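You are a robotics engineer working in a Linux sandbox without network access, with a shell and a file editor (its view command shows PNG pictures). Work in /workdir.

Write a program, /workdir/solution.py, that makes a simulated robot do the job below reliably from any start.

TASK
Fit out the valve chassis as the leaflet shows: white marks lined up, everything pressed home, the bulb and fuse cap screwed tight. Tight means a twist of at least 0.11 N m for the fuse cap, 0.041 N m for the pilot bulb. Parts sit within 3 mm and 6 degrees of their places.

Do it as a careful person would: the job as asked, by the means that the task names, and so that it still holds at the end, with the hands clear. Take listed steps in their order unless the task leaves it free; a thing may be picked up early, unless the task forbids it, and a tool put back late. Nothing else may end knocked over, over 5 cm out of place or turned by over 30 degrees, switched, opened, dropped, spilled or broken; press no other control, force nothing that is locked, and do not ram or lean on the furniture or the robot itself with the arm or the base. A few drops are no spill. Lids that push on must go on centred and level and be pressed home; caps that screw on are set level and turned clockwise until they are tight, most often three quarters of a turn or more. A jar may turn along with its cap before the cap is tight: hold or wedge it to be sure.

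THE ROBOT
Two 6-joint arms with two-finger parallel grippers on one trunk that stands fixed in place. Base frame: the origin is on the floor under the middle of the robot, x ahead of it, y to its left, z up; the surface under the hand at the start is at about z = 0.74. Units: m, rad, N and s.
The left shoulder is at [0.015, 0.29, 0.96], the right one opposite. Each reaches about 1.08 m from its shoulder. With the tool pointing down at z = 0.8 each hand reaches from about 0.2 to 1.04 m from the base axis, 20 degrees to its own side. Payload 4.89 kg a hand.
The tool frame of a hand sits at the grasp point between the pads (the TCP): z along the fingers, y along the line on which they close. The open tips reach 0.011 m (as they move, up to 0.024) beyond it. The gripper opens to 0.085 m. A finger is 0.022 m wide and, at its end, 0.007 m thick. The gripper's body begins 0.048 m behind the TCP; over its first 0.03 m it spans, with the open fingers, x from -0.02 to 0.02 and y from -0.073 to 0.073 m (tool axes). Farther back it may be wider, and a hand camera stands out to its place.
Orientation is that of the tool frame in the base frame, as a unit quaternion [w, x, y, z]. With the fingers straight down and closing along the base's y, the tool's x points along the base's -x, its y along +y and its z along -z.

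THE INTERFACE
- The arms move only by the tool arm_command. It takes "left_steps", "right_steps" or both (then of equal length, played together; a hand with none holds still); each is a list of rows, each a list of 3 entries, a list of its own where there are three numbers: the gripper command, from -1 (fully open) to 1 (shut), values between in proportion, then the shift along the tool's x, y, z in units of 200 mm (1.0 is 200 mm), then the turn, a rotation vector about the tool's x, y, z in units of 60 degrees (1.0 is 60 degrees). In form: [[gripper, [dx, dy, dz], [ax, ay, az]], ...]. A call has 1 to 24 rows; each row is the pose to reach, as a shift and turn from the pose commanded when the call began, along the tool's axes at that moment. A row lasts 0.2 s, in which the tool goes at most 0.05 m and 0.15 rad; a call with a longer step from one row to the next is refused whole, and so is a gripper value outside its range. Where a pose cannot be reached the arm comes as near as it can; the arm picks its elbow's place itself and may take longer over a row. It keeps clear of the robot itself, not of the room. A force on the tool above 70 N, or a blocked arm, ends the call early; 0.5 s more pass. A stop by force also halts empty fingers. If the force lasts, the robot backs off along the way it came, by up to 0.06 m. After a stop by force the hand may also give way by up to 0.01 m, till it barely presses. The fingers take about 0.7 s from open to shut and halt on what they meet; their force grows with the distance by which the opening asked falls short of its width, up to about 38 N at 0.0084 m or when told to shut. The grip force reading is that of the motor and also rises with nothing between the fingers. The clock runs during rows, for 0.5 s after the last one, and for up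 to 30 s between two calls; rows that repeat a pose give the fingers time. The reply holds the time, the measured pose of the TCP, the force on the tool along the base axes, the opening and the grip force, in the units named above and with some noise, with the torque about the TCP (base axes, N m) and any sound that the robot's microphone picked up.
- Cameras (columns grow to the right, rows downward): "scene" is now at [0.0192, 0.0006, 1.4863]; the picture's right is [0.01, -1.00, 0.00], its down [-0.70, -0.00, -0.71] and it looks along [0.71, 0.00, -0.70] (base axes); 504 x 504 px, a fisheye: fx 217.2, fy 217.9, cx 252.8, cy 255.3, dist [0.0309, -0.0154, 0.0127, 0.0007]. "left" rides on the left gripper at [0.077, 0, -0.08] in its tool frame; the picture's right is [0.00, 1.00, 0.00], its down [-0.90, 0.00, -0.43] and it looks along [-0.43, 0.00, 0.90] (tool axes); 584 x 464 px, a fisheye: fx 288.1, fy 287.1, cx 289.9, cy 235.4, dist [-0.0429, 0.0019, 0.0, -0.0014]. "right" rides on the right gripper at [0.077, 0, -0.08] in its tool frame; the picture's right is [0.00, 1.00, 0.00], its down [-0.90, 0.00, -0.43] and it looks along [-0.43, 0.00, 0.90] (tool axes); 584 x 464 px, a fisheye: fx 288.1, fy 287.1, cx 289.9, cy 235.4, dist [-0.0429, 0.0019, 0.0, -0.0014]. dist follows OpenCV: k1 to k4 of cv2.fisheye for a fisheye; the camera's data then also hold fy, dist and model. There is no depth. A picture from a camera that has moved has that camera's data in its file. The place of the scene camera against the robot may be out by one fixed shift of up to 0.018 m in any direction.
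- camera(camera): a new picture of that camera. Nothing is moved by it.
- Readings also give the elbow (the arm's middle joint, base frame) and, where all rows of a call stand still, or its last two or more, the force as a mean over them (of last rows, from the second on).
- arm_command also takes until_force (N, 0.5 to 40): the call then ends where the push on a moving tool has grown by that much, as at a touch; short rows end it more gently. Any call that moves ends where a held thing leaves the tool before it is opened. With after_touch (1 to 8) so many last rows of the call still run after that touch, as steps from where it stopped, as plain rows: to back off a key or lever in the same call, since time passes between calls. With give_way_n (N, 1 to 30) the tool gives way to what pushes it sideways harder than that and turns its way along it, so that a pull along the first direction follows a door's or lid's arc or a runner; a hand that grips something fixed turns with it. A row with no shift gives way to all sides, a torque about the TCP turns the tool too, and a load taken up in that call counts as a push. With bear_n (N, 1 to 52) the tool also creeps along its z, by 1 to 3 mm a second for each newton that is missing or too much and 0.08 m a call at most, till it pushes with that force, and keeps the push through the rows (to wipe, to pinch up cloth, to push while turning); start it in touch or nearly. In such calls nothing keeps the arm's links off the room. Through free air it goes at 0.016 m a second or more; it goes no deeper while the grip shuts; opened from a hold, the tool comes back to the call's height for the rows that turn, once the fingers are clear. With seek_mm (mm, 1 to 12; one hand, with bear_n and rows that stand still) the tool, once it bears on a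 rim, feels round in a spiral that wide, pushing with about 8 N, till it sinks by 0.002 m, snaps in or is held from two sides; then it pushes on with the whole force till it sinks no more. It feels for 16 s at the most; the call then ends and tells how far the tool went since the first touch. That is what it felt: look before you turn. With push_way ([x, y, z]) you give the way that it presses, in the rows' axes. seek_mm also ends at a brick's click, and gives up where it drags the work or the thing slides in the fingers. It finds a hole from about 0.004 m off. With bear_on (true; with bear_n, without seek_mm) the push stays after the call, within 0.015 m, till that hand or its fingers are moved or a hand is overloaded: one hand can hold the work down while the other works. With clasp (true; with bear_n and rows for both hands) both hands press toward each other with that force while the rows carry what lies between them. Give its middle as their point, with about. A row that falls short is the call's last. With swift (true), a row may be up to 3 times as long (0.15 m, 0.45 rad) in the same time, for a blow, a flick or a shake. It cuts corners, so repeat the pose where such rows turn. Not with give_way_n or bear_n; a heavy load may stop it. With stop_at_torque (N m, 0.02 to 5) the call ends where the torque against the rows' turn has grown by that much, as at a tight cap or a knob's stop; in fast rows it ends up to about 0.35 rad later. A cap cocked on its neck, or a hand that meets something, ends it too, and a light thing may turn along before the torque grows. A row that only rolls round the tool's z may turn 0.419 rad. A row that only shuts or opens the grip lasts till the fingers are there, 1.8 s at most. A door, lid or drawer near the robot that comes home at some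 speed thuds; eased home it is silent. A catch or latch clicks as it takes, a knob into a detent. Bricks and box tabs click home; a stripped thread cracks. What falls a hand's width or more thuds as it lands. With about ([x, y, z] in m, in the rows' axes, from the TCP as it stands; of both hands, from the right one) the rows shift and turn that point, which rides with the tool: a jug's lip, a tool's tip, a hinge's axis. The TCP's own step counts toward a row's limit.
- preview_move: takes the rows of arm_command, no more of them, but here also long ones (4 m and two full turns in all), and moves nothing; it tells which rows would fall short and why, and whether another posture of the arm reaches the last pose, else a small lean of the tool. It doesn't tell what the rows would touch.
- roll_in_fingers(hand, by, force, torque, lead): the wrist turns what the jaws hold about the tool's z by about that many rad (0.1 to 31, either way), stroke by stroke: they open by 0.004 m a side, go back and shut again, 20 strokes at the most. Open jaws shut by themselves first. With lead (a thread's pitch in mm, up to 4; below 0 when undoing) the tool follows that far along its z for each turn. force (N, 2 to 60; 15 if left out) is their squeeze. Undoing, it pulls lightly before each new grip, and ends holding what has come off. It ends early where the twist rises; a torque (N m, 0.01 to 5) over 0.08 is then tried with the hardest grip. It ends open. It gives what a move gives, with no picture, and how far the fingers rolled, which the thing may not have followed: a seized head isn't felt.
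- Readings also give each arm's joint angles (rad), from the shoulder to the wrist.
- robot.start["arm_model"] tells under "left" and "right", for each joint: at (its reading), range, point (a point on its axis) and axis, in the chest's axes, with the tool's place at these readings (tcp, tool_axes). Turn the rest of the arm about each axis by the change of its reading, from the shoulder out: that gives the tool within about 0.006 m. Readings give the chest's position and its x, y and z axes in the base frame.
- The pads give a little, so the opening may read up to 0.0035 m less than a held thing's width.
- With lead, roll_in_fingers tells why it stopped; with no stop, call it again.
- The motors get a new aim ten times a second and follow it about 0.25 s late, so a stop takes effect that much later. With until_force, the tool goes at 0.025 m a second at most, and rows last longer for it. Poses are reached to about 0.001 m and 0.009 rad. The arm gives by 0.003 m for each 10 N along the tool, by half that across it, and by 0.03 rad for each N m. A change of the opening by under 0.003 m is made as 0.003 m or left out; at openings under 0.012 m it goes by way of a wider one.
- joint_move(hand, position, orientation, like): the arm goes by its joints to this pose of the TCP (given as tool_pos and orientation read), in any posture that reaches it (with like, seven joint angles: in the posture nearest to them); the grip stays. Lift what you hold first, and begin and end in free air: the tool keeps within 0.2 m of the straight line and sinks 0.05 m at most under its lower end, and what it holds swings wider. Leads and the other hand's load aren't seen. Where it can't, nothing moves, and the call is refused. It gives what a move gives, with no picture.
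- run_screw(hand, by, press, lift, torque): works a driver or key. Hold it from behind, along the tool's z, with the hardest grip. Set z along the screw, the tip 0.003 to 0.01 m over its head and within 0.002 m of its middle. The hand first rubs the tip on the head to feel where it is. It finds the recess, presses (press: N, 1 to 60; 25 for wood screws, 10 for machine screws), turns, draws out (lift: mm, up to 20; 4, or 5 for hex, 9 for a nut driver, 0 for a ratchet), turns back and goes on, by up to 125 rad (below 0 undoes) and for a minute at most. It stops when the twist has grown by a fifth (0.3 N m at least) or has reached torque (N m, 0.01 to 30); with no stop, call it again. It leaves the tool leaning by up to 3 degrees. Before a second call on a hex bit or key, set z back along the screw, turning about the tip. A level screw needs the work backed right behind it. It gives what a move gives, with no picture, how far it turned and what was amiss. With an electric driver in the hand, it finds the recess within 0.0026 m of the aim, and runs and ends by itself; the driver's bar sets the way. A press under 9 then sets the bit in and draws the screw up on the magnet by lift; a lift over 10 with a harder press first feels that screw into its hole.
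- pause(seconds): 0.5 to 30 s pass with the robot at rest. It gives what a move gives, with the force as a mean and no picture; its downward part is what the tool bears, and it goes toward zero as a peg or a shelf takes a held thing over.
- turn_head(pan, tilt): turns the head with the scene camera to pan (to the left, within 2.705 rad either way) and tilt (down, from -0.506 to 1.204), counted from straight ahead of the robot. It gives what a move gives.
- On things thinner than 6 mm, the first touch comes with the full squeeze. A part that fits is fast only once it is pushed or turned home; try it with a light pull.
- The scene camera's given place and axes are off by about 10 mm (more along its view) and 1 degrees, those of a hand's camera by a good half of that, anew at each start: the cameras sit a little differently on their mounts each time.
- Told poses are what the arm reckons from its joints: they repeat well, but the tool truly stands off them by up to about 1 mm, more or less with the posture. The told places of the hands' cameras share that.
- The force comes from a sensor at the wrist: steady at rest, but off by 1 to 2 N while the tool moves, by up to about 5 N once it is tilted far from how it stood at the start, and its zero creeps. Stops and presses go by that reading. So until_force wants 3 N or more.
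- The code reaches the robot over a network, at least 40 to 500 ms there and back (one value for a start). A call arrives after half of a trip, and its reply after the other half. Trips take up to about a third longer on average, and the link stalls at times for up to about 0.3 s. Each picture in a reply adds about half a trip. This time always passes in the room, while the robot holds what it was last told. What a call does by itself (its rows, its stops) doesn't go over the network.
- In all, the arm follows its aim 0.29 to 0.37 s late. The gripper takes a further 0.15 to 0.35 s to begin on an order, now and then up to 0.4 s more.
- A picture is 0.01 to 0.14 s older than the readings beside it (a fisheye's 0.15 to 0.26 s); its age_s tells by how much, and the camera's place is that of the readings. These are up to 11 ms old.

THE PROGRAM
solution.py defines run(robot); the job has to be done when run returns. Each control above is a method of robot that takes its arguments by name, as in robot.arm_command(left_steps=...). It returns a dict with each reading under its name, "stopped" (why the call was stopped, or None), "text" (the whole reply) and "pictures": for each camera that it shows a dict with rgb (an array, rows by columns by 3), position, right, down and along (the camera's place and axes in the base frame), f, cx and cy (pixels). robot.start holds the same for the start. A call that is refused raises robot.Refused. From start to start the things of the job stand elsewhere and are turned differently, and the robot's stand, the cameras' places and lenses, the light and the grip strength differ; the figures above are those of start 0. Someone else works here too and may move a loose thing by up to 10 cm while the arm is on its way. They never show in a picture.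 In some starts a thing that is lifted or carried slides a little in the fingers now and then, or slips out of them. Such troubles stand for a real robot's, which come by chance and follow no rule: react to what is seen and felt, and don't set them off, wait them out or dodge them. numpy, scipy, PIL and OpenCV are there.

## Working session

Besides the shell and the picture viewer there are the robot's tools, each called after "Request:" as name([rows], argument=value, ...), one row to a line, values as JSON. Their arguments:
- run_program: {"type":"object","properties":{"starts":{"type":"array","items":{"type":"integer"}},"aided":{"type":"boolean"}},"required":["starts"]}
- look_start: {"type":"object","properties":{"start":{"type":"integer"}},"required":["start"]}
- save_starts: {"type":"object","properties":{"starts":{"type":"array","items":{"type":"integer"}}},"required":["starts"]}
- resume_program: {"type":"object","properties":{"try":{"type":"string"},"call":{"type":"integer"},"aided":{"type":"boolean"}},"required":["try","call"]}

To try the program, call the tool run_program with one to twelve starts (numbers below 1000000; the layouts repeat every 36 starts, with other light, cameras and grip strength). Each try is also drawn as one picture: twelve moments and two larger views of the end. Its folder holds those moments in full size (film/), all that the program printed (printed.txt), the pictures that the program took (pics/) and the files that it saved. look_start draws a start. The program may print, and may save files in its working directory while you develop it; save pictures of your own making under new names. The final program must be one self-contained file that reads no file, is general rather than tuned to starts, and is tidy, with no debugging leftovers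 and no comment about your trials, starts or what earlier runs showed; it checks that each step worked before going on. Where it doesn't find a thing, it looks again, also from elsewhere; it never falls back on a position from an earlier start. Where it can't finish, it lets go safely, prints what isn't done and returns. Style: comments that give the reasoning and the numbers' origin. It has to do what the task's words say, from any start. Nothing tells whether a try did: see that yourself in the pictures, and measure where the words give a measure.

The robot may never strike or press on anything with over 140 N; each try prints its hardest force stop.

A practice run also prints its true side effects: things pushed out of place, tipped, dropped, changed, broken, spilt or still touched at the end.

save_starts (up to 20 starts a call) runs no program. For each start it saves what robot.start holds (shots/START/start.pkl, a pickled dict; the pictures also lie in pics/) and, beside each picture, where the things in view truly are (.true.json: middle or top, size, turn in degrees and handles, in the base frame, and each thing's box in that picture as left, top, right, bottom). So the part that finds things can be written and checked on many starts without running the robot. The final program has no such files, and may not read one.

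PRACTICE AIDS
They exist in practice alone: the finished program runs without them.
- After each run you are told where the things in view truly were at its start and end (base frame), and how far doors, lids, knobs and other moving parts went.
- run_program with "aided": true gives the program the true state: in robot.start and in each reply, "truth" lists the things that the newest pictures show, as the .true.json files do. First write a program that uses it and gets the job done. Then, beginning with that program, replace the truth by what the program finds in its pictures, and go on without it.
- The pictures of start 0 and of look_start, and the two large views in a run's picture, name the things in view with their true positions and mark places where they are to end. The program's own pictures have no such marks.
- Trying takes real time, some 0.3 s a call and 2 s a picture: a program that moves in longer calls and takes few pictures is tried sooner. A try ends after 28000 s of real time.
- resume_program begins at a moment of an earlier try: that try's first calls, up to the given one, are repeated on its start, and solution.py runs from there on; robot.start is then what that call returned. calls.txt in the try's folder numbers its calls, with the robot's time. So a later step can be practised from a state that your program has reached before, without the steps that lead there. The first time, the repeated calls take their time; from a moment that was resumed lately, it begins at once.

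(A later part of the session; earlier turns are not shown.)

```bash
cd /workdir; cat src/60_moving.py src/75_surveying.py
```

```text
# ---------------------------------------------------------------- moving

class Trouble(Exception):
    """A step didn't work; the text says what was seen or felt."""


class Arm:
    """An arm at each of a stack of tool poses, as points and balls, to test its gaps."""

    def __init__(self, name, tools, opening, load=None, fine=True):
        self.tools, self.shapes = tools, [(gripper(opening), np.eye(4))] + ([load] if load else [])
        points = np.vstack([place(T, shape.hull if fine else shape.skin[0][:250]) for shape, T in self.shapes])
        self.points = place(tools, points)
        # Only the finger tips are known to a millimetre; farther back the hand gets up to 3 mm more.
        self.padding = np.clip((-points[:, 2] - 10 * MM) / 10, 0, 3 * MM)
        q = inverse(name, tools)
        self.reached = room_in_joints(q) > -0.05
        links = forward(name, np.nan_to_num(q, nan=1.0))[1]
        self.balls = np.concatenate([np.linspace(a, b, n, axis=1) for (a, b, _), n in zip(links, BALLS)], 1)
        self.radii = np.repeat([radius for _, _, radius in links], BALLS)

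    def gaps(self, things, within=0.02):
        """The gap to each thing (first axis) at each pose."""
        gaps = np.full((len(things) + 1, len(self.tools)), within)
        for points, radii in ((self.points, self.padding), (self.balls, self.radii)):
            low, high = points.min((0, 1)), points.max((0, 1))
            for row, thing in zip(gaps, things):
                size = norm(thing.shape.highs.max(0) - thing.shape.lows.min(0)) / 2
                if norm(np.clip(thing.middle, low, high) - thing.middle) < size + within + radii.max():
                    row[:] = np.minimum(row, (thing.gap(points, within + radii.max()) - radii).min(1))
        return np.where(self.reached, gaps, -1.0)

    def gap_to(self, other, within=0.02):
        """The gap to the other arm at each pair of poses."""
        gap = (norm(self.balls[:, :, None] - other.balls[:, None]) - self.radii[:, None] - other.radii).min((1, 2))
        for a, b in ((self, other), (other, self)):
            for shape, T in a.shapes:
                frame = inv(a.tools @ T)
                gap = np.minimum(gap, shape.gap(place(frame, b.points), within).min(1))
                gap = np.minimum(gap, (shape.gap(place(frame, b.balls), within + b.radii.max()) - b.radii).min(1))
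        return gap


BALLS = (6, 3, 8, 3, 3, 4)  # along each link
ROW_SHIFT, ROW_TURN = 0.046, 0.138  # a row may go 0.05 m and 0.15 rad
GUARD = 6  # N: well over the 2 N by which the force reading wanders in a move
TRAVEL_GAP = 0.018


def first_good(order, test, most=300, batch=12):
    """The first index of that order that passes the test, which takes them by batches."""
    for start in range(0, min(len(order), most), batch):
        good = test(order[start:start + batch])
        if good.any():
            return order[start + good.argmax()]
    return None


def ranked(costs):
    return np.argsort(costs)[:np.isfinite(costs).sum()]


class Hand:
    def __init__(self, name, start):
        self.name, self.offset = name, np.zeros(3)  # offset: from this arm's reckoning to the common frame
        self.read(start)
        self.aim, self.asked = self.tool, FULL_OPENING
        told = start["pictures"][name]
        self.mount = inv(self.tool) @ pose(told["position"], axes(told["along"], np.array(told["right"])))
        self.part, self.grip = None, None  # what it holds, and that thing's pose in the tool's frame
        self.measured = None  # the opening at which that pose was measured
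        self.way_out = None  # while it is in among things: the pose in free air that it came from
        self.rest = pose([0.48, 0.5 * SIDE[name], 1.02], axes(-Z, -X))

    def read(self, reply):
        w, *xyz = reply[self.name + "_orientation"]
        self.tool = pose(reply[self.name + "_tool_pos"] + self.offset, Rotation.from_quat([*xyz, w]).as_matrix())
        self.opening = reply[self.name + "_width"]
        self.force, self.torque = (np.array(reply[f"{self.name}_wrist_{k}"]) for k in ("force", "torque"))

    def at(self, tools, fine=False):
        """This arm as it is now, but at these tool poses."""
        if self.part:
            return Arm(self.name, tools, self.opening, (self.part.shape, self.grip), fine)
        return Arm(self.name, tools, max(self.opening, self.asked), None, fine)

    def body(self):
        """The hand and the arm as things that may hide others."""
        links = forward(self.name, np.nan_to_num(inverse(self.name, self.tool), nan=1.0))[1]
        return [Thing("hand", gripper(self.opening), self.tool)] + [
            Thing("link", Shape(rod("robot", (-15, norm(b - a) / MM + 15), radius / MM)),
                  pose(a, axes(b - a, np.array([0.3, 0.5, 0.8])))) for a, b, radius in links]

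    def strain(self, tools):
        """What it costs to go to these poses: a little for the way, more near the joints' limits."""
        q = inverse(self.name, tools)
        room = room_in_joints(q)
        way = np.abs(q - np.nan_to_num(inverse(self.name, self.aim))) @ [1, 1, 1, 1, 1, 0.5]
        return np.where(room > 0, 0.04 * way + np.maximum(1 - room / 0.2, 0) ** 2 / 2, np.inf)


class Mover:
    """Moves both arms among the things that it knows of."""

    def __init__(self, robot):
        self.robot, self.reply = robot, robot.start
        self.halt = None  # why the last move was stopped
        self.snapped = False  # whether a snap has been heard since this was last cleared
        self.hands = [Hand(name, robot.start) for name in SIDE]
        self.things = [ENDLESS_BENCH]
        self.doubtful = []  # places where things may no longer be as they were seen

    def other(self, hand):
        return self.hands[hand is self.hands[0]]

    def note(self, reply):
        self.reply, self.snapped = reply, self.snapped or "snap" in reply["text"]
        for hand in self.hands:
            hand.read(reply)

    def play(self, paths, hold=0, **options):
        """Take each hand through its poses, one a row, and hold the last. False if the call was stopped."""
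        paths = {hand: np.concatenate([path] + [path[-1:]] * hold) for hand, path in paths.items()}
        while len(next(iter(paths.values()))):
            rows = {hand: inv(hand.aim) @ path[:24] for hand, path in paths.items()}
            # A rotation vector jumps at half a turn, so a call ends before that.
            count = min(int(np.cumprod(norm(turn_of(r)) < 2.6).sum()) for r in rows.values())
            steps = {hand.name + "_steps": [[1 - 2 * hand.asked / FULL_OPENING, (T[:3, 3] / 0.2).round(6).tolist(),
                                             (turn_of(T) / (60 * DEG)).round(6).tolist()] for T in r[:count]]
                     for hand, r in rows.items()}
            self.note(self.robot.arm_command(**steps, **options))
            # Rows count from the commanded pose. Where the robot has changed that by itself, or has
            # had time to settle on it, the measured pose stands for it.
            self.halt = self.reply["stopped"] or ("out of reach" in self.reply["text"] and "a pose was out of reach")
            settled = hold >= 2 and all(len(path) == count for path in paths.values())
            for hand, path in paths.items():
                hand.aim = hand.tool if self.halt or "bear_n" in options or settled else path[count - 1]
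            self.notice_losses()
            if self.halt:
                return False
            paths = {hand: path[count:] for hand, path in paths.items()}
        return True

    def notice_losses(self):
        """Jaws that are told to shut do so once the part has left them; it takes them a moment."""
        for hand in self.hands:
            if hand.part and self.halt and "force" not in self.halt:
                self.note(self.robot.pause(seconds=1.5))
            if hand.part and hand.opening < 1.5 * MM:
                name, hand.part = hand.part.name, None
                self.doubtful.append(place(hand.tool, hand.grip[None, :3, 3])[0])
                raise Trouble(f"the {name} left the {hand.name} hand")

    def glide(self, hand, goal, step=ROW_SHIFT, turn_step=ROW_TURN, **options):
        """Go straight to a pose."""
        way = inv(hand.aim) @ goal
        count = int(max(norm(way[:3, 3]) / step, norm(turn_of(way)) / turn_step)) + 1
        return self.play({hand: between(hand.aim, goal, np.arange(1, count + 1) / count)}, **options)

    def stay(self, hand, rows=2, **options):
        return self.play({hand: hand.aim[None]}, hold=rows, **options)

    def set_jaws(self, hand, opening):
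        hand.asked = float(np.clip(opening, 0, FULL_OPENING))
        self.stay(hand, 0)

    def leg(self, a, b, least):
        """Tool poses of both arms between two postures (2 x 6 joint angles), at most a row apart."""
        shares = np.linspace(0, 1, 41)
        for _ in range(2):
            tools = [forward(h.name, q0 + np.outer(shares, q1 - q0))[0] for h, q0, q1 in zip(self.hands, a, b)]
            ways = np.array([inv(T[:-1]) @ T[1:] for T in tools])
            rows = np.maximum(norm(ways[..., :3, 3]) / ROW_SHIFT, norm(turn_of(ways)) / ROW_TURN).max(0)
            done = np.concatenate([[0], np.cumsum(rows + 1e-9)])
            shares = np.interp(np.linspace(0, done[-1], int(done[-1] * least) + 2), done, shares)
        return tools

    def clearance(self, tools):
        left, right = (hand.at(T) for hand, T in zip(self.hands, tools))
        return np.min([*left.gaps(self.things), *right.gaps(self.things), left.gap_to(right)], 0)

    def route(self, start, end):
        """Postures from start to end with a clear way from each to the next, or None."""
        def tools_at(q):
            return [forward(hand.name, angles[None])[0] for hand, angles in zip(self.hands, q)]

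        def clear(a, b):
            gaps = self.clearance(self.leg(a, b, 1.5))
            # An end that lies nearer to something may keep that gap for the first few rows.
            ramp = 3 * MM * np.maximum(np.arange(len(gaps)) - 2, 0) - 1.5 * MM
            wanted = [ramp + (max(gap, 3 * MM) if q is start or q is end else 1.0)
                      for q, gap in ((a, gaps[0]), (b, gaps[-1]))]
            return np.all((gaps >= np.minimum(np.minimum(wanted[0], wanted[1][::-1]), TRAVEL_GAP))[int(a is start):])

        def changed(q, change):
            new = np.array([inverse(h.name, change(h, T[0])) for h, T in zip(self.hands, tools_at(q))])
            return np.where(room_in_joints(new)[:, None] > 0, new, q)

        def stops():
            """First the obvious ones: one arm after the other, higher up, drawn back, at rest. Then any near a way."""
            rest = np.array([inverse(hand.name, hand.rest) for hand in self.hands])
            yield from np.array([[start[0], end[1]], [end[0], start[1]]])
            for shift in np.array([[0, 0, 0.07], [-0.03, 0.06, 0.1], [-0.1, 0.1, 0.15]]):
                for q in ((start + end) / 2, start, end):
                    yield changed(q, lambda hand, T: pose(shift * [1, SIDE[hand.name], 1]) @ T)
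                    yield changed(q, lambda hand, T: backed(T, shift[2]))
            yield rest
            for tree in ways * 150:
                base = tree[RANDOM.integers(len(tree))][-1]
                q = base + RANDOM.random((2, 1)) ** 3 * (rest - base) + RANDOM.normal(0, 0.1, (2, 6))
                yield np.clip(q, JOINT_LOW, JOINT_HIGH)

        if clear(start, end):
            return [start, end]
        # Two trees of clear ways grow from the ends until a stop joins them.
        ways = ([[start]], [[end]])
        for stop in stops():
            if self.clearance(tools_at(stop))[0] < TRAVEL_GAP:
                continue
            for tree in ways:
                near = tree[:1] + sorted(tree[1:], key=lambda way: norm((way[-1] - stop).ravel()))[:2]
                tree += itertools.islice((way + [stop] for way in near if clear(way[-1], stop)), 1)
            out, back = (tree[-1] for tree in ways)
            if out[-1] is back[-1]:
                return out + back[-2::-1]
        return None

    def travel(self, goals, hold=2):
        """Through free air to these tool poses; a hand without a goal goes to its resting place."""
        goals = [goals.get(hand, hand.rest) for hand in self.hands]
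        start = np.array([inverse(hand.name, hand.aim) for hand in self.hands])
        end = np.array([inverse(hand.name, T) for hand, T in zip(self.hands, goals)])
        postures = self.route(start, end) if np.isfinite([start, end]).all() else None
        if postures is None:
            raise Trouble("no clear way for the arms")
        for hand in self.hands:
            hand.way_out = None
        # Each leg begins with the end of the one before: a row of rest, so that no corner is cut.
        paths = np.concatenate([self.leg(a, b, 1) for a, b in zip(postures, postures[1:])], 1)[:, 1:]
        if not self.play(dict(zip(self.hands, paths)), hold):
            raise Trouble("stopped on the way: " + self.halt)

    def look(self, hand):
        picture = self.robot.camera(camera=hand.name)["pictures"][hand.name]
        return self.view_of(hand, picture)

    def view_of(self, hand, picture):
        other = self.other(hand)
        return View(picture, hand.name, hand.tool, hand.mount, hand.body()[:1] + other.body(), other.tool)

    def vantage(self, hand, point, distance, shun=()):
        """A tool pose whose camera sees the point from above, but not from the shunned places; or None."""
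        slant, heading, roll, farther = grid(np.arange(5, 60, 15) * DEG, *[np.arange(12) * 30 * DEG] * 2, [1, 1.3, 1.7])
        away = level(heading) * np.sin(slant)[:, None] + np.outer(np.cos(slant), Z)
        eyes = point + away * distance * farther[:, None]
        # The fingers fill the picture's lower part, so the point is put 15 degrees above its middle.
        tools = pose(eyes, axes(-away, level(roll))) @ spin(X, -15 * DEG) @ inv(hand.mount)
        costs = hand.strain(tools) + slant + 2 * np.log(farther)
        for eye in shun:
            costs += 4 * np.maximum(0.6 - angle_between(away, eye - point), 0)
        for hiding in ([t for t in self.things if t.gap(point, MM) > 0], []):
            best = first_good(ranked(costs), lambda batch: (hand.at(tools[batch]).gaps(self.things).min(0) > 0.015) & [
                unhidden(eye, point[None], hiding, [])[0] for eye in eyes[batch]])
            if best is not None:
                return tools[best]
        return None


# ---------------------------------------------------------------- keeping track of the bench

class Surveyor(Mover):
    """Finds the bench and what is on it, and keeps that knowledge fresh."""

    def __init__(self, robot):
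        super().__init__(robot)
        self.chassis, self.ground = None, None
        self.loose, self.fitted = [], []  # parts that lie about, and those on the chassis; all are in things as well
        self.wanted = Counter(name for name, _ in JOB)  # how many of each kind aren't fitted yet

    def forget(self, part):
        self.loose.remove(part)
        self.things.remove(part)

    def on_chassis(self, points):
        return self.ground.under(points) > BENCH_TOP + (DECK - 5) * MM

    def get_bearings(self):
        """Find the bench, the chassis and the leaflet from well in front of where things stand."""
        views = [self.view_of(hand, self.robot.start["pictures"][hand.name]) for hand in self.hands]
        for x, y, z in ((0.52, 0.17, 1.05), (0.55, 0.35, 1.12), (0.6, 0.17, 1.15)):
            self.travel({h: pose([x, y * SIDE[h.name], z], axes(X / 5 - Z, -X)) for h in self.hands})
            views += [self.look(hand) for hand in self.hands]
            bench = find_bench(views)
            if bench is None:
                continue
            things = [bench]
            for name in ("chassis", "leaflet"):
                things.append(find_furniture([Sight(v, things) for v in views], Ground(things), name))
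                if things[-1] is None:
                    break
            else:
                self.chassis, things[2].shape, self.things = things[1], LEAFLET_STAND, things
                return views
        raise Trouble("the chassis and the leaflet aren't both to be seen")

    def rolled_views(self, hand):
        """Views of the chassis for finding a camera's mount.

        Four differ by a roll of the wrist alone, which shows where the camera is from the tool's
        axis. Two more, over the chassis's ends, tell a turned camera from a turned chassis."""
        centre = self.chassis.T[:3, 3] + Z * (SOCKET_TOP + 5) * MM
        slant, heading, distance = grid(np.arange(0, 41, 10) * DEG, np.arange(12) * 30 * DEG, [0.125, 0.16])
        away = level(heading) * np.sin(slant)[:, None] + np.outer(np.cos(slant), Z)
        q = inverse(hand.name, pose(centre + away * distance[:, None], axes(-away, -X)))
        q = np.repeat(q[:, None], 4, 1)
        q[..., 5] = np.array([-135, -45, 45, 135]) * DEG
        tools = forward(hand.name, np.nan_to_num(q, nan=3.0))[0]
        best = first_good(ranked(hand.strain(tools).mean(1) + slant + distance), lambda batch: np.array(
            [hand.at(T).gaps(self.things, 0.04).min() > 0.035 for T in tools[batch]]), batch=1)
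        if best is None:
            raise Trouble(f"the {hand.name} hand can't get over the chassis")
        self.travel({hand: tools[best, 0]})
        views = [self.look(hand)]
        for tool in tools[best, 1:]:
            self.roll_to(hand, tool)
            views.append(self.look(hand))
        for end in (-0.12, 0.12):
            views += self.look_at({hand: centre + end * self.chassis.T[:3, 0] + Z * 0.01}, 0.2)
        return views

    def roll_to(self, hand, tool):
        """Rows that only roll may be three times as long as others."""
        angle = turn_of(inv(hand.aim) @ tool)[2]
        count = int(abs(angle) / 0.35) + 1
        if not self.play({hand: hand.aim @ spin(Z, angle * np.arange(1, count + 1) / count)}, hold=2):
            raise Trouble("stopped in a roll: " + self.halt)

    def look_at(self, points, distance, shun=()):
        """A view of each hand's point; both at once where the arms leave each other room."""
        goals = {hand: self.vantage(hand, point, distance, shun) for hand, point in points.items()}
        goals = {hand: T for hand, T in goals.items() if T is not None}
        together = len(goals) == 2 and self.clearance([goals[h][None] for h in self.hands])[0] > 0.012
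        views = []
        for group in [goals] if together else [{hand: T} for hand, T in goals.items()]:
            self.travel(group)
            views += [self.look(hand) for hand in group]
        return views

    def calibrate_cameras(self, earlier):
        """Find each camera's true mount, and bring both arms to one frame: that of the chassis they both see."""
        seen, views = {}, list(earlier)
        for hand in self.hands:
            for _ in range(3):
                own = self.rolled_views(hand)
                mount, seen[hand], support = calibrate(own, self.chassis)
                if support.mean() > 0.68:
                    break
                self.chassis.T = self.chassis_in(own).T
            else:
                raise Trouble(f"the {hand.name} camera's pictures don't fit the chassis")
            hand.mount, self.chassis.T, views = mount, seen[hand], views + own
        self.chassis.T = between(*seen.values(), [0.5])[0]
        self.chassis.T[2, 3] = BENCH_TOP
        for hand in self.hands:
            hand.offset = self.chassis.T[:3, 3] - seen[hand][:3, 3]
            hand.aim = pose(hand.offset) @ hand.aim
            for view in views:
                if view.hand == hand.name:
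                    view.camera = pose(hand.offset) @ view.tool @ hand.mount
        return views

    def chassis_in(self, views):
        things = [t for t in self.things if t.name in ("bench", "leaflet")]
        chassis = find_furniture([Sight(v, things) for v in views], Ground(things), "chassis")
        if chassis is None:
            raise Trouble("the chassis isn't to be seen")
        return chassis

    def check_chassis(self):
        """See whether the chassis still stands where it did; if not, find it anew, with all that is on it."""
        hand = next(hand for hand in self.hands if not hand.part)
        views = []
        for end in (-0.1, 0.1):
            views += self.look_at({hand: place(self.chassis.T, np.array([[end, -0.03, 0.05]]))[0]}, 0.3)
        T, support = fitted_upright(views, self.chassis, self.things)
        if support < 0.45:
            found = self.chassis_in(views)
            carried = [Thing(t.name, t.shape, found.T @ inv(self.chassis.T) @ t.T) for t in self.fitted]
            T, support = fitted_upright(views, found, carried)
        if support < 0.45:
            raise Trouble("the chassis can't be made out")
        move = T @ inv(self.chassis.T)
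        if norm(T[:3, 3] - self.chassis.T[:3, 3]) > 2 * MM or norm(turn_of(move)) > 0.7 * DEG:
            for thing in [self.chassis] + self.fitted:
                thing.T = move @ thing.T
            self.ground = Ground(self.things)

    def sweep(self, shift=(0, 0)):
        """Views from above of all the bench within reach of the chassis: they overlap by about half."""
        centre = self.chassis.T[:3, 3] + [*shift, 0.01]
        views = []
        for x, y in ((-0.15, 0.17), (-0.13, 0.4), (0.03, 0.42), (0.17, 0.4), (0.17, 0.22), (0.02, 0.22), (0.15, 0.06)):
            views += self.look_at({h: centre + [x, y * SIDE[h.name], 0] for h in self.hands}, 0.25)
        return views

    def survey(self):
        views = self.calibrate_cameras(self.get_bearings())
        close = self.sweep()
        self.things[0] = find_bench(views[:4] + close) or self.things[0]
        sights = [Sight(v, self.things) for v in close + views[-12::2]]
        for name in ("rack", "board"):
            thing = find_furniture(sights, Ground(self.things[:2]), name)
            if thing:
                thing.T = fitted_upright([s.view for s in sights if norm(s.eye - thing.middle) < 0.33], thing,
                                         self.things)[0]
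                self.things.append(thing)
                for sight in sights:
                    sight.add(thing, 0.5 * MM)
        self.ground = Ground(self.things)
        self.find_missing(sights)

    def find_missing(self, sights, near=None):
        held = [hand.part for hand in self.hands if hand.part]
        missing = self.wanted - Counter(part.name for part in self.loose + held)
        for name in CLUES:
            if missing[name]:
                found = find_parts(sights, self.ground, name, missing[name], near)
                self.loose += found
                self.things += found

    def refresh(self, views, point, radius=0.11):
        """Check the loose parts near the point against fresh views; look there for those that are missing."""
        if not views:
            return
        near = [part for part in self.loose if norm(part.middle - point) < radius]
        near.sort(key=lambda part: -part.middle[2])  # the tall ones may hide the low ones
        sights = [Sight(v, [t for t in self.things if t not in near]) for v in views]
        for part in near:
            # A part that these views hardly show is left as it was; so is a leaning one that is still there.
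            find = weighed(sights, part.name, part.T)
            if find.pixels > 0.12 * part.shape.skin[3] * (290 / 0.2) ** 2:
                if lies_plainly(part.name, self.ground, part.T):
                    find = weighed(sights, part.name, adjusted(sights, self.ground, part.name, part.T, 0.5, 600, True))
                if find.worth < 0.5:
                    self.forget(part)
                    continue
                part.T = find.T
            for sight in sights:
                sight.add(part, 1.5 * MM)
        self.find_missing(sights, (point, radius + 0.1))

    def look_over(self, point):
        """Look at a place on the bench from two sides, and take in what lies there now."""
        point, views = np.append(point[:2], self.ground.under(point) + 0.02), []
        hand = self.hands[int(point[1] < 0)]
        hand = self.other(hand) if hand.part else hand
        for _ in range(2):
            views += self.look_at({hand: point}, 0.24, shun=[v.camera[:3, 3] for v in views])
        self.refresh(views, point, 0.17)

    def search(self):
        """Go over the whole bench again, from other places than before, and find all loose parts anew."""
        views = self.sweep(RANDOM.uniform(-0.06, 0.06, 2))
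        for part in list(self.loose):
            self.forget(part)
        self.find_missing([Sight(v, self.things) for v in views])
```

```bash
cd /workdir; export OMP_NUM_THREADS=1 OPENBLAS_NUM_THREADS=1; time python3 dev/plan.py tmp/st/0003.pkl 2>&1 | tail -25
```

```text
0003.pkl L1.5 L1.2 L1.2 L1.3 L1.8 L1.7 L1.7 L1.2 L1.3 R1.2 R1.2 R1.2 R3.0 (1.8/0 1.8/0) L0.7 R1.6 R2.0 (1.7/0 1.7/2) R0.4 R1.7 L0.2 27s
real	0m28.217s
user	0m27.316s
sys	0m0.780s
```

```bash
cd /workdir; cat src/80_handling.py
```

```text
# ---------------------------------------------------------------- picking up, measuring, handing over

HAND_OVER = 1.0  # the cost of one hand-over, against which leans and shaky grasps are weighed
PLAY = 0.009  # room between each open pad and the part where nothing is in the way
SEAT_PLAY = 0.004  # and when letting go of it on the chassis
LIFT = 0.07  # a pick begins this far back from the part and ends this far over it


def turned_over(name, T):
    return T @ pose(Z * length_of(name)) @ spin(X, np.pi)


def crowding(gaps, least):
    """Cost of the gaps to all things: none from 6 mm on, and infinite under the least one."""
    return np.where(gaps.min(0) > least, np.sum(np.maximum(1 - gaps / 0.006, 0) ** 2, 0), np.inf)


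class Handler(Surveyor):
    """Gets a part from wherever it lies into a measured grasp with which it can be put in."""

    def __init__(self, robot):
        super().__init__(robot)
        self.misses = []  # picks that failed: the part's kind and its middle, and the tool's pose

    def seat_of(self, name, at):
        return self.chassis.T @ pose(np.array([*at, KINDS[name].home]) * MM)

    def fitting_costs(self, hand, name, seat, grasps):
        """What it would cost this hand to put the part in with each of these grasps, as they stand to the seat."""
        tools = seat @ grasps
        costs = hand.strain(tools) + shakiness(name, grasps) + (lean_of(grasps) / (KINDS[name].lean * DEG)) ** 2
        costs[room_in_joints(inverse(hand.name, pose(Z * self.entry_of(name)) @ tools)) <= 0] = np.inf
        rows = np.flatnonzero(np.isfinite(costs))
        if len(rows):
            opening = pinch(name, grasps[rows])[0].max() + 2 * SEAT_PLAY
            costs[rows] += crowding(Arm(hand.name, tools[rows], opening).gaps(self.things, 0.006), 0.5 * MM)
        return costs

    @staticmethod
    def entry_of(name):
        """How far over its home a part is brought by the travel."""
        kind = KINDS[name]
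        return (max(kind.rim, kind.over) - kind.home + 30) * MM

    def final_costs(self, name, seat):
        """For each hand: the fitting cost of each final grasp (rows) at each roll (columns)."""
        table = grasps_of(name)
        grasps = table.all_round(table.final)[0]
        return {hand: self.fitting_costs(hand, name, seat, grasps).reshape(-1, len(table.rolls)) for hand in self.hands}

    def onward_costs(self, hand, name, finals):
        """For each row of the table: what it would still cost to get the part in, once this hand holds it so."""
        table, kind, length = grasps_of(name), KINDS[name], length_of(name)
        own, other = finals[hand].min(), finals[self.other(hand)].min()

        # Round a thick part the two hands' fingers can interleave; on a thin one they take a stretch each.
        least = (kind.depths[-1] + 3) * MM if table.width.max() < 0.028 else (5 + kind.depths[-1] / 4) * MM

        def cramped(free):
            return np.where(free > least, 1.5 * np.maximum(1 - free / ((kind.depths[0] + 3) * MM), 0), np.inf)

        top, foot = cramped(length - table.high), cramped(table.low - kind.pins * MM)
        costs = np.minimum(HAND_OVER + other + top, 2 * HAND_OVER + own + np.minimum(top, foot))
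        # A keyed part's mark isn't known yet, so it can only be counted on to go in straight from above.
        direct = np.where((lean_of(table.tools[table.final]) > DEG) & (kind.pins > 0), np.inf, finals[hand].min(1))
        costs[table.final] = np.minimum(costs[table.final], direct)
        hides_mark = (kind.pins > 0) & (table.low < 0.022) & (table.high > 0.022)
        return costs + 0.3 * hides_mark

    def plan_pick(self, part, finals=None):
        """The cheapest way to pick this part up: cost, hand, grasp and opening. None if there is none.

        Without the costs of the final grasps it is only to be shifted. Then any hold will do, also one askew.
        After three misses it is only good for shifting, and after five not even for that."""
        table, plans = grasps_of(part.name), []
        missed = [T for name, middle, T in self.misses if name == part.name and norm(middle - part.middle) < 0.02]
        if len(missed) >= (3 if finals else 5):
            return None
        grasps, row = table.all_round(rolls=None if finals else np.arange(0, 360, 7.5) * DEG)
        tools, widths = part.T @ grasps, table.width[row] + askew(part.name, grasps)
        tilt = angle_between(tools[:, :3, 2], -Z)
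        # The tips have to stay over what the part lies on, also as they swing down in closing.
        tips = CORNERS[1::2] * np.stack([PAD_HALF_WIDTH + 0 * widths, widths / 2, tip_reach(widths)], 1)[:, None]
        tips = place(tools, tips)
        keep = (tilt < 62 * DEG) & np.all(tips[..., 2] > self.ground.under(tips) + 0.8 * MM, 1)
        grasps, row, tools, widths, tilt = (a[keep] for a in (grasps, row, tools, widths.round(3), tilt))
        others = [t for t in self.things if t is not part]
        # A grasp within about 10 mm and 25 degrees of one that has missed is likely to miss too.
        again = sum(np.exp(-(norm(tools[:, :3, 3] - T[:3, 3]) / 0.01) ** 2
                           - (angle_between(tools[:, :3, 2], T[:3, 2]) / (25 * DEG)) ** 2) for T in missed)
        for hand in self.hands:
            onward = self.onward_costs(hand, part.name, finals)[row] if finals else 100 * askew(part.name, grasps)
            costs = table.cost[row] + onward + hand.strain(tools) + 0.5 * (tilt / (45 * DEG)) ** 2 + 0.6 * again
            costs[room_in_joints(inverse(hand.name, backed(tools, LIFT))) <= 0] = np.inf
            costs[room_in_joints(inverse(hand.name, pose(Z * LIFT) @ tools)) <= 0] = np.inf
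            # Noise spreads the tests over unlike grasps, so that one blocked kind doesn't use them all up.
            order = ranked(costs + RANDOM.exponential(0.1, len(costs)))
            for start in range(0, min(len(order), 2400), 60):
                batch = order[start:start + 60]
                if plans and costs[batch].min() > min(plans, key=lambda p: p[0])[0] - 0.05:
                    break
                for width in np.unique(widths[batch]):
                    alike = batch[widths[batch] == width]
                    shut = Arm(hand.name, tools[alike], width).gaps(others, 0.006)
                    alike, shut = alike[shut.min(0) > 0.8 * MM], shut[:, shut.min(0) > 0.8 * MM]
                    for play, price in ((PLAY, 0), (0.005, 0.2), (0.0025, 0.7)) if len(alike) else ():
                        way = np.concatenate([backed(tools[alike], d) for d in (0, 0.015, 0.04)])
                        gaps = Arm(hand.name, way, width + 2 * play).gaps(others, 0.006).reshape(len(shut), 3, -1)
                        total = costs[alike] + price + crowding(np.minimum(gaps.min(1), shut), 0.8 * MM)
                        if np.isfinite(total.min()):
                            plans.append((total.min(), hand, grasps[alike[total.argmin()]], width + 2 * play))
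        return min(plans, key=lambda p: p[0], default=None)

    def neighbours(self, part, within):
        """The other loose parts within that gap of it, the nearest first."""
        gaps = {t: t.gap(place(part.T, part.shape.hull), within).min() for t in self.loose if t is not part}
        return sorted((t for t in gaps if gaps[t] < within), key=gaps.get)

    def propped_by(self, part):
        """The leaning parts that touch it: they would fall or roll away once it is gone."""
        return [t for t in self.neighbours(part, 3 * MM) if 0.2 < abs(t.T[2, 2]) < 0.99]

    def choose(self, name, finals):
        """The part of this kind to take next, or None: one that is on the chassis, else the easiest that props none."""
        plans = {part: self.plan_pick(part, finals) for part in self.loose if part.name == name}
        return min(filter(plans.get, plans), default=None, key=lambda part: (
            not self.on_chassis(part.middle), len(self.propped_by(part)), plans[part][0]))

    def pick_up(self, part, finals=None):
        name, plan = part.name, self.plan_pick(part, finals)
        if not plan:
            raise Trouble(f"no hand can take the {name}")
        _, hand, grasp, _ = plan
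        # The first view is from another side than the grasp's own, so that the two together give depth.
        eye = (backed(part.T @ grasp, LIFT) @ hand.mount)[:3, 3]
        views = self.look_at({hand: part.middle}, 0.16, shun=[eye])
        part = self.still_there(part, views)
        plan = self.plan_pick(part, finals)
        self.misses.append((name, part.middle, part.T @ (plan[2] if plan else grasp)))
        if not plan:
            raise Trouble(f"the {name} can't be taken as it lies")
        _, hand, grasp, hand.asked = plan
        planned = part.T @ grasp
        self.travel({hand: backed(planned, LIFT)})
        views.append(self.look(hand))
        part = self.still_there(part, views[-1:])
        part.T = self.located(part, views)
        # A round part's roll says nothing, so the jaws keep theirs.
        tool = min(part.T @ spin(Z, np.arange(0, 360, 90 if name == "coil" else 1) * DEG) @ grasp,
                   key=lambda T: np.abs(T[:3, :3] - planned[:3, :3]).sum())
        if norm(tool[:3, 3] - planned[:3, 3]) > 0.006 or norm(turn_of(inv(planned) @ tool)) > 12 * DEG:
            raise Trouble(f"from close by, the {name} lies otherwise than it seemed to")
        hand.way_out = hand.aim
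        self.doubtful.append(part.middle)
        self.glide(hand, backed(tool, 0.04))
        if not self.glide(hand, tool, step=0.01, until_force=GUARD):
            short = norm(hand.tool[:3, 3] - tool[:3, 3])
            if short > 0.003:
                raise Trouble(f"the fingers met something {short / MM:.0f} mm short of the {name}")
            self.glide(hand, backed(hand.aim, 0.002))
        self.take(hand, part)
        self.misses.pop()
        self.forget(part)
        # What is taken out of its seat again has to clear the part that it went over.
        hand.way_out = pose(Z * max(LIFT, self.entry_of(name) * self.on_chassis(part.middle))) @ hand.aim
        self.glide(hand, pose(Z * 0.012) @ hand.aim, step=0.006)
        self.withdraw(hand)
        self.doubtful.pop()
        return hand

    def still_there(self, part, views):
        """The part as fresh views show it, for someone may have moved it."""
        self.refresh(views, part.middle)
        for found in [part] + self.loose:
            if found in self.loose and found.name == part.name and norm(found.middle - part.middle) < 0.01:
                return found
        raise Trouble(f"the {part.name} isn't where it was seen")

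    def located(self, part, views):
        """A loose part's pose from two close views. Where its edges don't fit, it is looked for afresh."""
        name, sights = part.name, [Sight(v, [t for t in self.things if t is not part]) for v in views]
        plainly = lies_plainly(name, self.ground, part.T)
        find = sharpened(sights, self.ground, name, adjusted(sights, self.ground, name, part.T, 0.3, 900, plainly))
        if find.support < 0.5:
            fresh = best_at(sights, self.ground, name, place(part.T, Z[None] * CLUES[name].along * MM)[0])
            find = fresh if fresh and fresh.rank(name) > 1.1 * find.rank(name) else find
        return find.T

    def take(self, hand, part):
        """Shut the jaws on the part and check by their opening that it is that part."""
        grip = inv(hand.tool) @ part.T
        width = pinch(part.name, inv(grip))[0]
        before = hand.asked
        # At full speed the first pad to touch would flick a light part away. (Under 12 mm the jaws take no steps.)
        for opening in width + np.array([3.5, 0]) * MM:
            if 0.012 <= opening + 0.1 * MM < hand.asked - 3 * MM:
                self.set_jaws(hand, max(opening, 0.0122))
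        self.set_jaws(hand, 0)
        felt = hand.opening
        if not max(width - 0.0065, 1.5 * MM) < felt < width + 0.003 + askew(part.name, inv(grip)):
            self.set_jaws(hand, before)
            raise Trouble(f"the jaws shut to {felt / MM:.0f} mm on the {part.name} of {width / MM:.0f} mm")
        hand.part, hand.grip = part, grip
        if not endwise(inv(grip)):
            # The jaws bring the part into their middle plane.
            middle = place(grip, np.array([[0, 0, inv(grip)[2, 3]]]))[0] * [1, 0, 1]
            hand.grip = pose(middle, axes(grip[:3, 2] * [1, 0, 1], grip[:3, 0])) @ pose(-Z * inv(grip)[2, 3])

    def withdraw(self, hand):
        """Back to free air, the way that the hand came. A part that holds it back is left where it sticks."""
        if not self.glide(hand, hand.way_out, step=0.02) and "reach" not in self.halt:
            if hand.part:
                self.doubtful.append(self.let_go(hand).middle)
            raise Trouble(f"the {hand.name} hand is held back")
        hand.way_out = None

    def let_go(self, hand):
        """Open just enough to slip off the part, and give that part."""
        part, hand.part = hand.part, None
        part.T = hand.tool @ hand.grip
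        self.set_jaws(hand, hand.opening + 2 * SEAT_PLAY + MM)
        return part

    def lay_down(self, hand):
        """Put the held part on a free patch of the bench: on its side, on a flat end or, if need be, at a slant."""
        part, name, count = hand.part, hand.part.name, 6000
        pitch = RANDOM.choice([90, 90, 90, 0, 180, 20, 45, 70, 110, 135, 160], count) * DEG
        tools = (spin(Z, RANDOM.choice(ROLLS, count)) @ spin(Y, pitch) @ spin(Z, RANDOM.choice(grasps_of(name).rolls, count))
                 @ pose(-Z * length_of(name) / 2) @ inv(hand.grip))
        tools, pitch = tools[tools[:, 2, 2] < -0.25], pitch[tools[:, 2, 2] < -0.25]
        spots = self.chassis.T[:3, 3] + RANDOM.uniform([-0.25, -0.5, 0], [0.15, 0.5, 0], (len(tools), 3))
        heights = -hand.at(tools).points[..., 2].min(1)
        tools[:, :3, 3] += spots + np.outer(heights, Z)
        stands = bool(KINDS[name].hole) & (np.abs(np.cos(pitch)) > 0.99)
        fall = heights - np.where(stands, length_of(name) / 2, profile(name)[1].max())
        # It may roll a little: well away from other things, and from the bench's edge.
        room = np.min([thing.gap(spots + Z * 0.01, 0.1) for thing in self.things[1:]], 0)
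        edge = np.max([self.things[0].gap(spots + 0.1 * d, 1.0) for d in level(ROLLS[::6])], 0)
        costs = (100 * fall + 10 * (0.1 - room) + 30 * edge + (1 + tools[:, 2, 2])
                 + hand.strain(tools) + hand.strain(pose(Z * LIFT) @ tools))
        best = first_good(ranked(costs), lambda batch: np.min([hand.at(T).gaps(self.things[1:]).min(0) for T in (
            tools[batch], backed(tools[batch], LIFT), pose(Z * LIFT) @ tools[batch])], 0) > 0.015)
        if best is None:
            raise Trouble(f"no room to put the {name} down")
        self.travel({hand: pose(Z * LIFT) @ tools[best]})
        hand.way_out = hand.aim
        self.glide(hand, pose(-Z * 4 * MM) @ tools[best], step=0.003, until_force=4)
        self.doubtful.append(self.let_go(hand).middle)
        # The pads stop it if it starts to roll, so they stay a moment.
        self.stay(hand, 8)
        self.withdraw(hand)

    def ways_out(self, part):
        """The straight ways along which a part can slide into the open, and the cost of each."""
        axis, lengths = part.T[:3, 2], np.arange(0, 0.2, 0.01)
        ways = level(np.arctan2(axis[1], axis[0]) + ROLLS)[:, None] * lengths[:, None]
        points = place(part.T, part.shape.hull) + ways[:, :, None]
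        room = np.min([t.gap(points, 0.04).min(-1) for t in self.things[1:] if t is not part], 0)
        edge = np.max([self.things[0].gap((part.middle + ways + 0.08 * d) * [1, 1, 0] + Z * (BENCH_TOP - MM), 1.0)
                       for d in level(ROLLS[::6])], 0)
        # Pushed across its axis, a lying part would roll on by itself.
        costs = 5 * lengths + 60 * (0.04 - room) + 2 * np.abs(np.cross(unit(ways), axis)[..., 2])
        costs[(np.minimum.accumulate(room, 1) < -1.5 * MM) | (room < room[0, 0] + 0.008) | (edge > 0)] = np.inf
        rows = np.flatnonzero(np.isfinite(costs.min(1)))
        return ways[rows, costs[rows].argmin(1)], costs[rows].min(1)

    def plan_shove(self, part):
        """How shut finger tips can push a part into the open: the hand, and its first and last pose. Or None."""
        ways, prices = self.ways_out(part)
        row, roll, pitch, bank, aside = grid(np.arange(len(ways)), ROLLS[::6], *[np.array([0, 20, -20]) * DEG] * 2,
                                             np.array([0, 4, -4]) * MM)
        ahead = unit(ways[row])
        # The fingers are 13 mm thick. They come down 8 mm behind the part, to 3 mm over the ground.
        behind = np.max((part.middle - place(part.T, part.shape.hull)) @ ahead.T, 0) + 21 * MM
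        tips = part.middle - ahead * behind[:, None] + np.cross(Z, ahead) * aside[:, None]
        tips[:, 2] = self.ground.under(part.middle) + 3 * MM + PAD_HALF_WIDTH * np.sin(np.hypot(pitch, bank))
        starts = backed(pose(tips, axes(-Z, ahead)) @ spin(Y, pitch) @ spin(X, bank) @ spin(Z, roll), tip_reach(0.0))
        ends = pose(ways[row] + 8 * MM * ahead) @ starts
        costs = np.array([prices[row] + np.hypot(pitch, bank) + 60 * np.abs(aside) + hand.strain(starts)
                          + hand.strain(pose(Z * LIFT) @ ends) for hand in self.hands])
        others = [t for t in self.things if t is not part]

        def good(batch):
            side, i = np.unravel_index(batch[0], costs.shape)
            down = between(pose(Z * LIFT) @ starts[i], starts[i], np.linspace(0, 1, 5))
            along = between(starts[i], ends[i], np.linspace(0, 1, 12))
            return np.array([all(Arm(self.hands[side].name, tools, 0.0).gaps(things).min() > 2 * MM
                                 for tools, things in ((down, self.things), (along, others)))])

        best = first_good(ranked(costs.ravel()), good, most=1000, batch=1)
        if best is None:
            return None
        side, i = np.unravel_index(best, costs.shape)
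        return self.hands[side], starts[i], ends[i]

    def shove(self, part, hand, start, end):
        """Slide a part that open jaws can't get round, as in the lane between the chassis and the rack."""
        self.set_jaws(hand, 0)
        self.travel({hand: pose(Z * LIFT) @ start})
        self.forget(self.still_there(part, [self.look(hand)]))
        self.doubtful.append(part.middle)
        hand.way_out = hand.aim
        if self.glide(hand, start, step=0.01, until_force=GUARD):
            self.glide(hand, end, step=0.005, until_force=GUARD)
            way = hand.aim[:3, 3] - start[:3, 3]
            self.doubtful[-1] = part.middle + way
            self.glide(hand, pose(-4 * MM * unit(way)) @ hand.aim)
            hand.way_out = pose(Z * LIFT) @ hand.aim
        self.withdraw(hand)

    def meeting(self, hand, own, others, prices, gaze=None):
        """Where in the air a part's frame can be put so that both hands reach their poses in it.

        own: this hand's poses. others: for each choice, with its price, the other hand's poses.
        gaze: for each choice, the way that a camera looks, which should be down at the bench.
        Gives the frame and the choice."""
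        other, count = self.other(hand), 9000
        spots = self.chassis.T[:3, 3] + RANDOM.uniform([-0.22, -0.3, 0.11], [0.0, 0.3, 0.3], (count, 3))
        frames = pose(spots, Rotation.random(count, RANDOM).as_matrix())
        # Should the part fall: not far, on the bench rather than on the chassis, and well inside the bench's edge.
        costs = 3 * (spots[:, 2] - BENCH_TOP) + 0.3 * self.on_chassis(spots)
        costs += 15 * np.maximum(self.things[0].gap(spots * [1, 1, 0] + [-0.1, 0, BENCH_TOP], 1.0), 0)

        def effort(arm, tools):
            wrists = tools[..., 2, 3] - HAND * tools[..., 2, 2]
            # The wrist can't roll through its end stop on the way from one pose to the next.
            jumps = np.any(np.abs(np.diff(inverse(arm.name, tools)[..., 5])) > 2.5, -1)
            return np.where(jumps, np.inf, np.mean(arm.strain(tools) + 10 * np.maximum(BENCH_TOP + 0.2 - wrists, 0), -1))

        costs += effort(hand, frames[:, None] @ own)
        best = ranked(costs)[:1000]
        frames = frames[best]
        costs = costs[best, None] + prices + effort(other, frames[:, None, None] @ others)
        if gaze is not None:
            costs += 1.5 * np.maximum(0.65 + frames[:, 2, :3] @ gaze.T, 0)

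        def good(batch):
            frame, choice = np.unravel_index(batch[0], costs.shape)
            a, b = hand.at(frames[frame] @ own), other.at(frames[frame] @ others[choice])
            balls = norm(a.balls[:, None, :, None] - b.balls[None, :, None]) - a.radii[:, None] - b.radii
            return np.array([min(balls.min(), a.gaps(self.things).min(), b.gaps(self.things).min()) > TRAVEL_GAP])

        best = first_good(ranked(costs.ravel()), good, batch=1)
        if best is None:
            raise Trouble("no place for the hands to meet")
        frame, choice = np.unravel_index(best, costs.shape)
        return frames[frame], choice

    def show(self, hand):
        """Four views of the held part by the other hand's camera, as the holding wrist rolls."""
        other = self.other(hand)
        other.asked = FULL_OPENING
        ends = place(hand.grip, np.outer([0, length_of(hand.part.name)], Z))
        own = spin(Z, np.array([-120, -60, 60, 120]) * DEG) @ pose(-Z * ends[:, 2].mean())
        side, beyond, distance, roll = grid([0, np.pi], np.array([12, 25]) * DEG, np.array([0.1, 0.12, 0.15]) + np.ptp(ends[:, 0]) / 4, ROLLS[::2])
        away = level(side) * np.cos(beyond)[:, None] + np.outer(np.sin(beyond), Z)
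        tools = (pose(away * distance[:, None], axes(-away, Z)) @ spin(Z, roll) @ spin(X, -12 * DEG) @ inv(other.mount))
        sweep = hand.at(spin(Z, np.arange(0, 241, 30) * DEG) @ own[0])
        free = np.array([self.hand_gap(sweep, other.at(np.repeat(T[None], 9, 0))).min() > 0.015 for T in tools])
        frame, choice = self.meeting(hand, own, tools[free, None], 12 * distance[free], -away[free])
        own = frame @ own
        if hand.strain(own[-1]) < hand.strain(own[0]):
            own = own[::-1]
        self.travel({hand: own[0], other: frame @ tools[free][choice]})
        views = [self.look(other)]
        for tool in own[1:]:
            self.roll_to(hand, tool)
            views.append(self.look(other))
        return views

    def view_from(self, hand, spots, aways, prices):
        """The other camera's view of one of these spots of the held part, each from its direction; and which it is."""
        other, held = self.other(hand), inv(hand.grip)[None]
        row, roll = grid(np.arange(len(spots)), ROLLS[::3])
        tools = (pose(spots + 0.12 * aways, axes(-aways, Z))[row] @ spin(Z, roll) @ spin(X, -12 * DEG) @ inv(other.mount))
        free = self.hand_gap(hand.at(held), other.at(tools)) > 0.015
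        frame, choice = self.meeting(hand, held, tools[free, None], prices[row[free]], -aways[row[free]])
        self.travel({hand: frame @ held[0], other: frame @ tools[free][choice]})
        return self.look(other), row[free][choice]

    def check_ends(self, hand):
        """Look at one end of the held part. A can has a hole in its top, the others in their foot."""
        name = hand.part.name
        top, slant, heading = grid([0, 1], np.array([20, 40]) * DEG, ROLLS[::3])
        ends = np.outer(top * length_of(name), Z)
        aways = level(heading) * np.sin(slant)[:, None] + np.outer(np.cos(slant) * (2 * top - 1), Z)
        fingers, rim = [Thing("hand", gripper(hand.opening), inv(hand.grip))], level(ROLLS) * KINDS[name].hole[2] * MM
        hidden = np.array([1 - unhidden(end + 0.12 * d, end + rim, [], fingers).mean() for end, d in zip(ends, aways)])
        view, row = self.view_from(hand, ends, aways, np.where(hidden < hidden.min() + 0.2, 5 * hidden, np.inf))
        if (hole_contrast(view, name, hand.grip, ends[row, 2]) > 0.35) != (top[row] == (name == "can")):
            hand.grip = turned_over(name, hand.grip)
        hand.part.marked = True

    def read_mark(self, hand, views):
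        """Turn the held plug's frame to its white mark, if that shows."""
        angle = mark_in(views, hand.part.name, hand.grip)
        if angle is not None:
            hand.grip, hand.part.marked = hand.grip @ spin(Z, angle), True

    def face_mark(self, hand, views):
        """Near the base's limb a pixel is several degrees. If no view was within 35 degrees of the mark, take one."""
        if min(angle_between(-Y, (inv(v.holder @ hand.grip) @ v.camera)[:3, 3] * [1, 1, 0]) for v in views) > 35 * DEG:
            heading, rise = grid(np.array([-105, -90, -75]) * DEG, [-0.4, -0.1, 0.2])
            spots, aways = np.outer(0.022 + 0 * rise, Z), unit(level(heading) + np.outer(rise, Z))
            self.read_mark(hand, [self.view_from(hand, spots, aways, angle_between(aways, -Y))[0]])

    def measure(self, hand):
        """Find how the part sits in the hand, and which way it points if that shows."""
        name, hand.measured = hand.part.name, hand.opening
        views = self.show(hand)
        grip, support = grip_in(views, self.things, name, hand.grip)
        if support < 0.4:
            raise Trouble(f"the {name} can't be made out in the {hand.name} hand")
        hand.grip = grip
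        if KINDS[name].pins:
            self.read_mark(hand, views)
            if hand.part.marked and name != "coil" and lean_of(inv(hand.grip)) < 45 * DEG:
                self.face_mark(hand, views)
        elif KINDS[name].hole and not hand.part.marked:
            self.check_ends(hand)
        elif name == "fuse" and grip[2, 2] > 0:
            hand.grip = turned_over(name, grip)  # its ends are alike, so the one nearer the hand is its top

    def plan_hand_over(self, hand, grasps, costs):
        """Of these grasps, the cheapest few that the other hand can take and this one can then leave."""
        name, held = hand.part.name, inv(hand.grip)
        giver = Arm(hand.name, held[None], hand.opening + 2 * SEAT_PLAY + MM)
        holding = Arm(hand.name, held[None], hand.opening)
        order, found = ranked(costs + RANDOM.exponential(0.03, len(costs))), []
        for start in range(0, len(order), 60):
            batch = order[start:start + 60]
            width = pinch(name, grasps[batch])[0].max()
            gaps = np.min([self.hand_gap(a, Arm(hand.name, grasps[batch], w)) for a, w in
                           ((holding, width + 2 * 0.006), (holding, width), (giver, width))], 0)
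            found += [(costs[i] + crowding(np.array([[gap]]), MM)[0], i) for i, gap in zip(batch, gaps) if gap > MM]
            if len(found) >= 20 and sorted(found)[10][0] < costs[batch[-1]] or found and start > 600:
                break
        found = sorted(found)[:40]
        return np.array([cost for cost, _ in found]), grasps[[i for _, i in found]]

    @staticmethod
    def hand_gap(a, b, within=0.02):
        """The gap between two hands with their loads, leaving the arms out."""
        return np.min([shape.gap(place(inv(p.tools @ T), q.points), within).min(1)
                       for p, q in ((a, b), (b, a)) for shape, T in p.shapes], 0)

    def hand_over(self, hand, prices, grasps):
        other, part = self.other(hand), hand.part
        centre = pose(-Z * length_of(part.name) / 2)
        width = pinch(part.name, grasps)[0].max()
        other.asked = width + 2 * 0.006
        reach = 0.03 + min(max(KINDS[part.name].depths) * MM, 0.05)
        own = centre @ inv(hand.grip)
        frame, choice = self.meeting(hand, np.array([own, backed(own, 0.06)]),
                                     np.stack([backed(centre @ grasps, reach), centre @ grasps], 1), prices)
        self.travel({hand: frame @ own, other: backed(frame @ centre @ grasps[choice], reach)})
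        part.T, other.way_out = hand.tool @ hand.grip, other.aim
        if not self.glide(other, part.T @ grasps[choice], step=0.01, until_force=GUARD):
            raise Trouble(f"the {other.name} hand met something on its way to the {part.name}")
        self.take(other, part)
        hand.way_out, other.way_out = backed(hand.aim, 0.06), None
        self.let_go(hand)
        self.withdraw(hand)
        return other

    def make_ready(self, hand, seat, finals):
        """Measure and hand over until a hand can put the part in. Gives that hand and the seat's roll."""
        name, table = hand.part.name, grasps_of(hand.part.name)
        for handed in range(6):
            self.measure(hand)
            other, keyed = self.other(hand), KINDS[name].pins > 0
            rolls = ROLLS if not keyed else ROLLS[:int(hand.part.marked)]
            costs = self.fitting_costs(hand, name, seat, spin(Z, rolls) @ inv(hand.grip)) if len(rolls) else [np.inf]
            # Where the roll at the seat is free, or not known yet, a final grasp is as good at any roll.
            grasps = table.all_round(table.final)[0]
            across = finals[other] if keyed and hand.part.marked else finals[other].min(1, keepdims=True) + 0 * table.rolls
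            prices, grasps = self.plan_hand_over(hand, grasps, HAND_OVER + across.ravel())
            least = min(prices.min(initial=np.inf), 2 * HAND_OVER + finals[hand].min())
            if np.isfinite(min(costs)) and min(costs) < least + 0.5 * handed:
                return hand, rolls[np.argmin(costs)]
            if not len(prices) or prices.min() > least + 0.3:
                grasps, row = table.all_round(~table.final)
                onward = self.onward_costs(other, name, finals)
                prices, grasps = self.plan_hand_over(hand, grasps, table.cost[row] + onward[row])
            if not len(prices):
                break
            hand = self.hand_over(hand, prices, grasps)
        raise Trouble(f"no grasp of the {name} will do to put it in")
```

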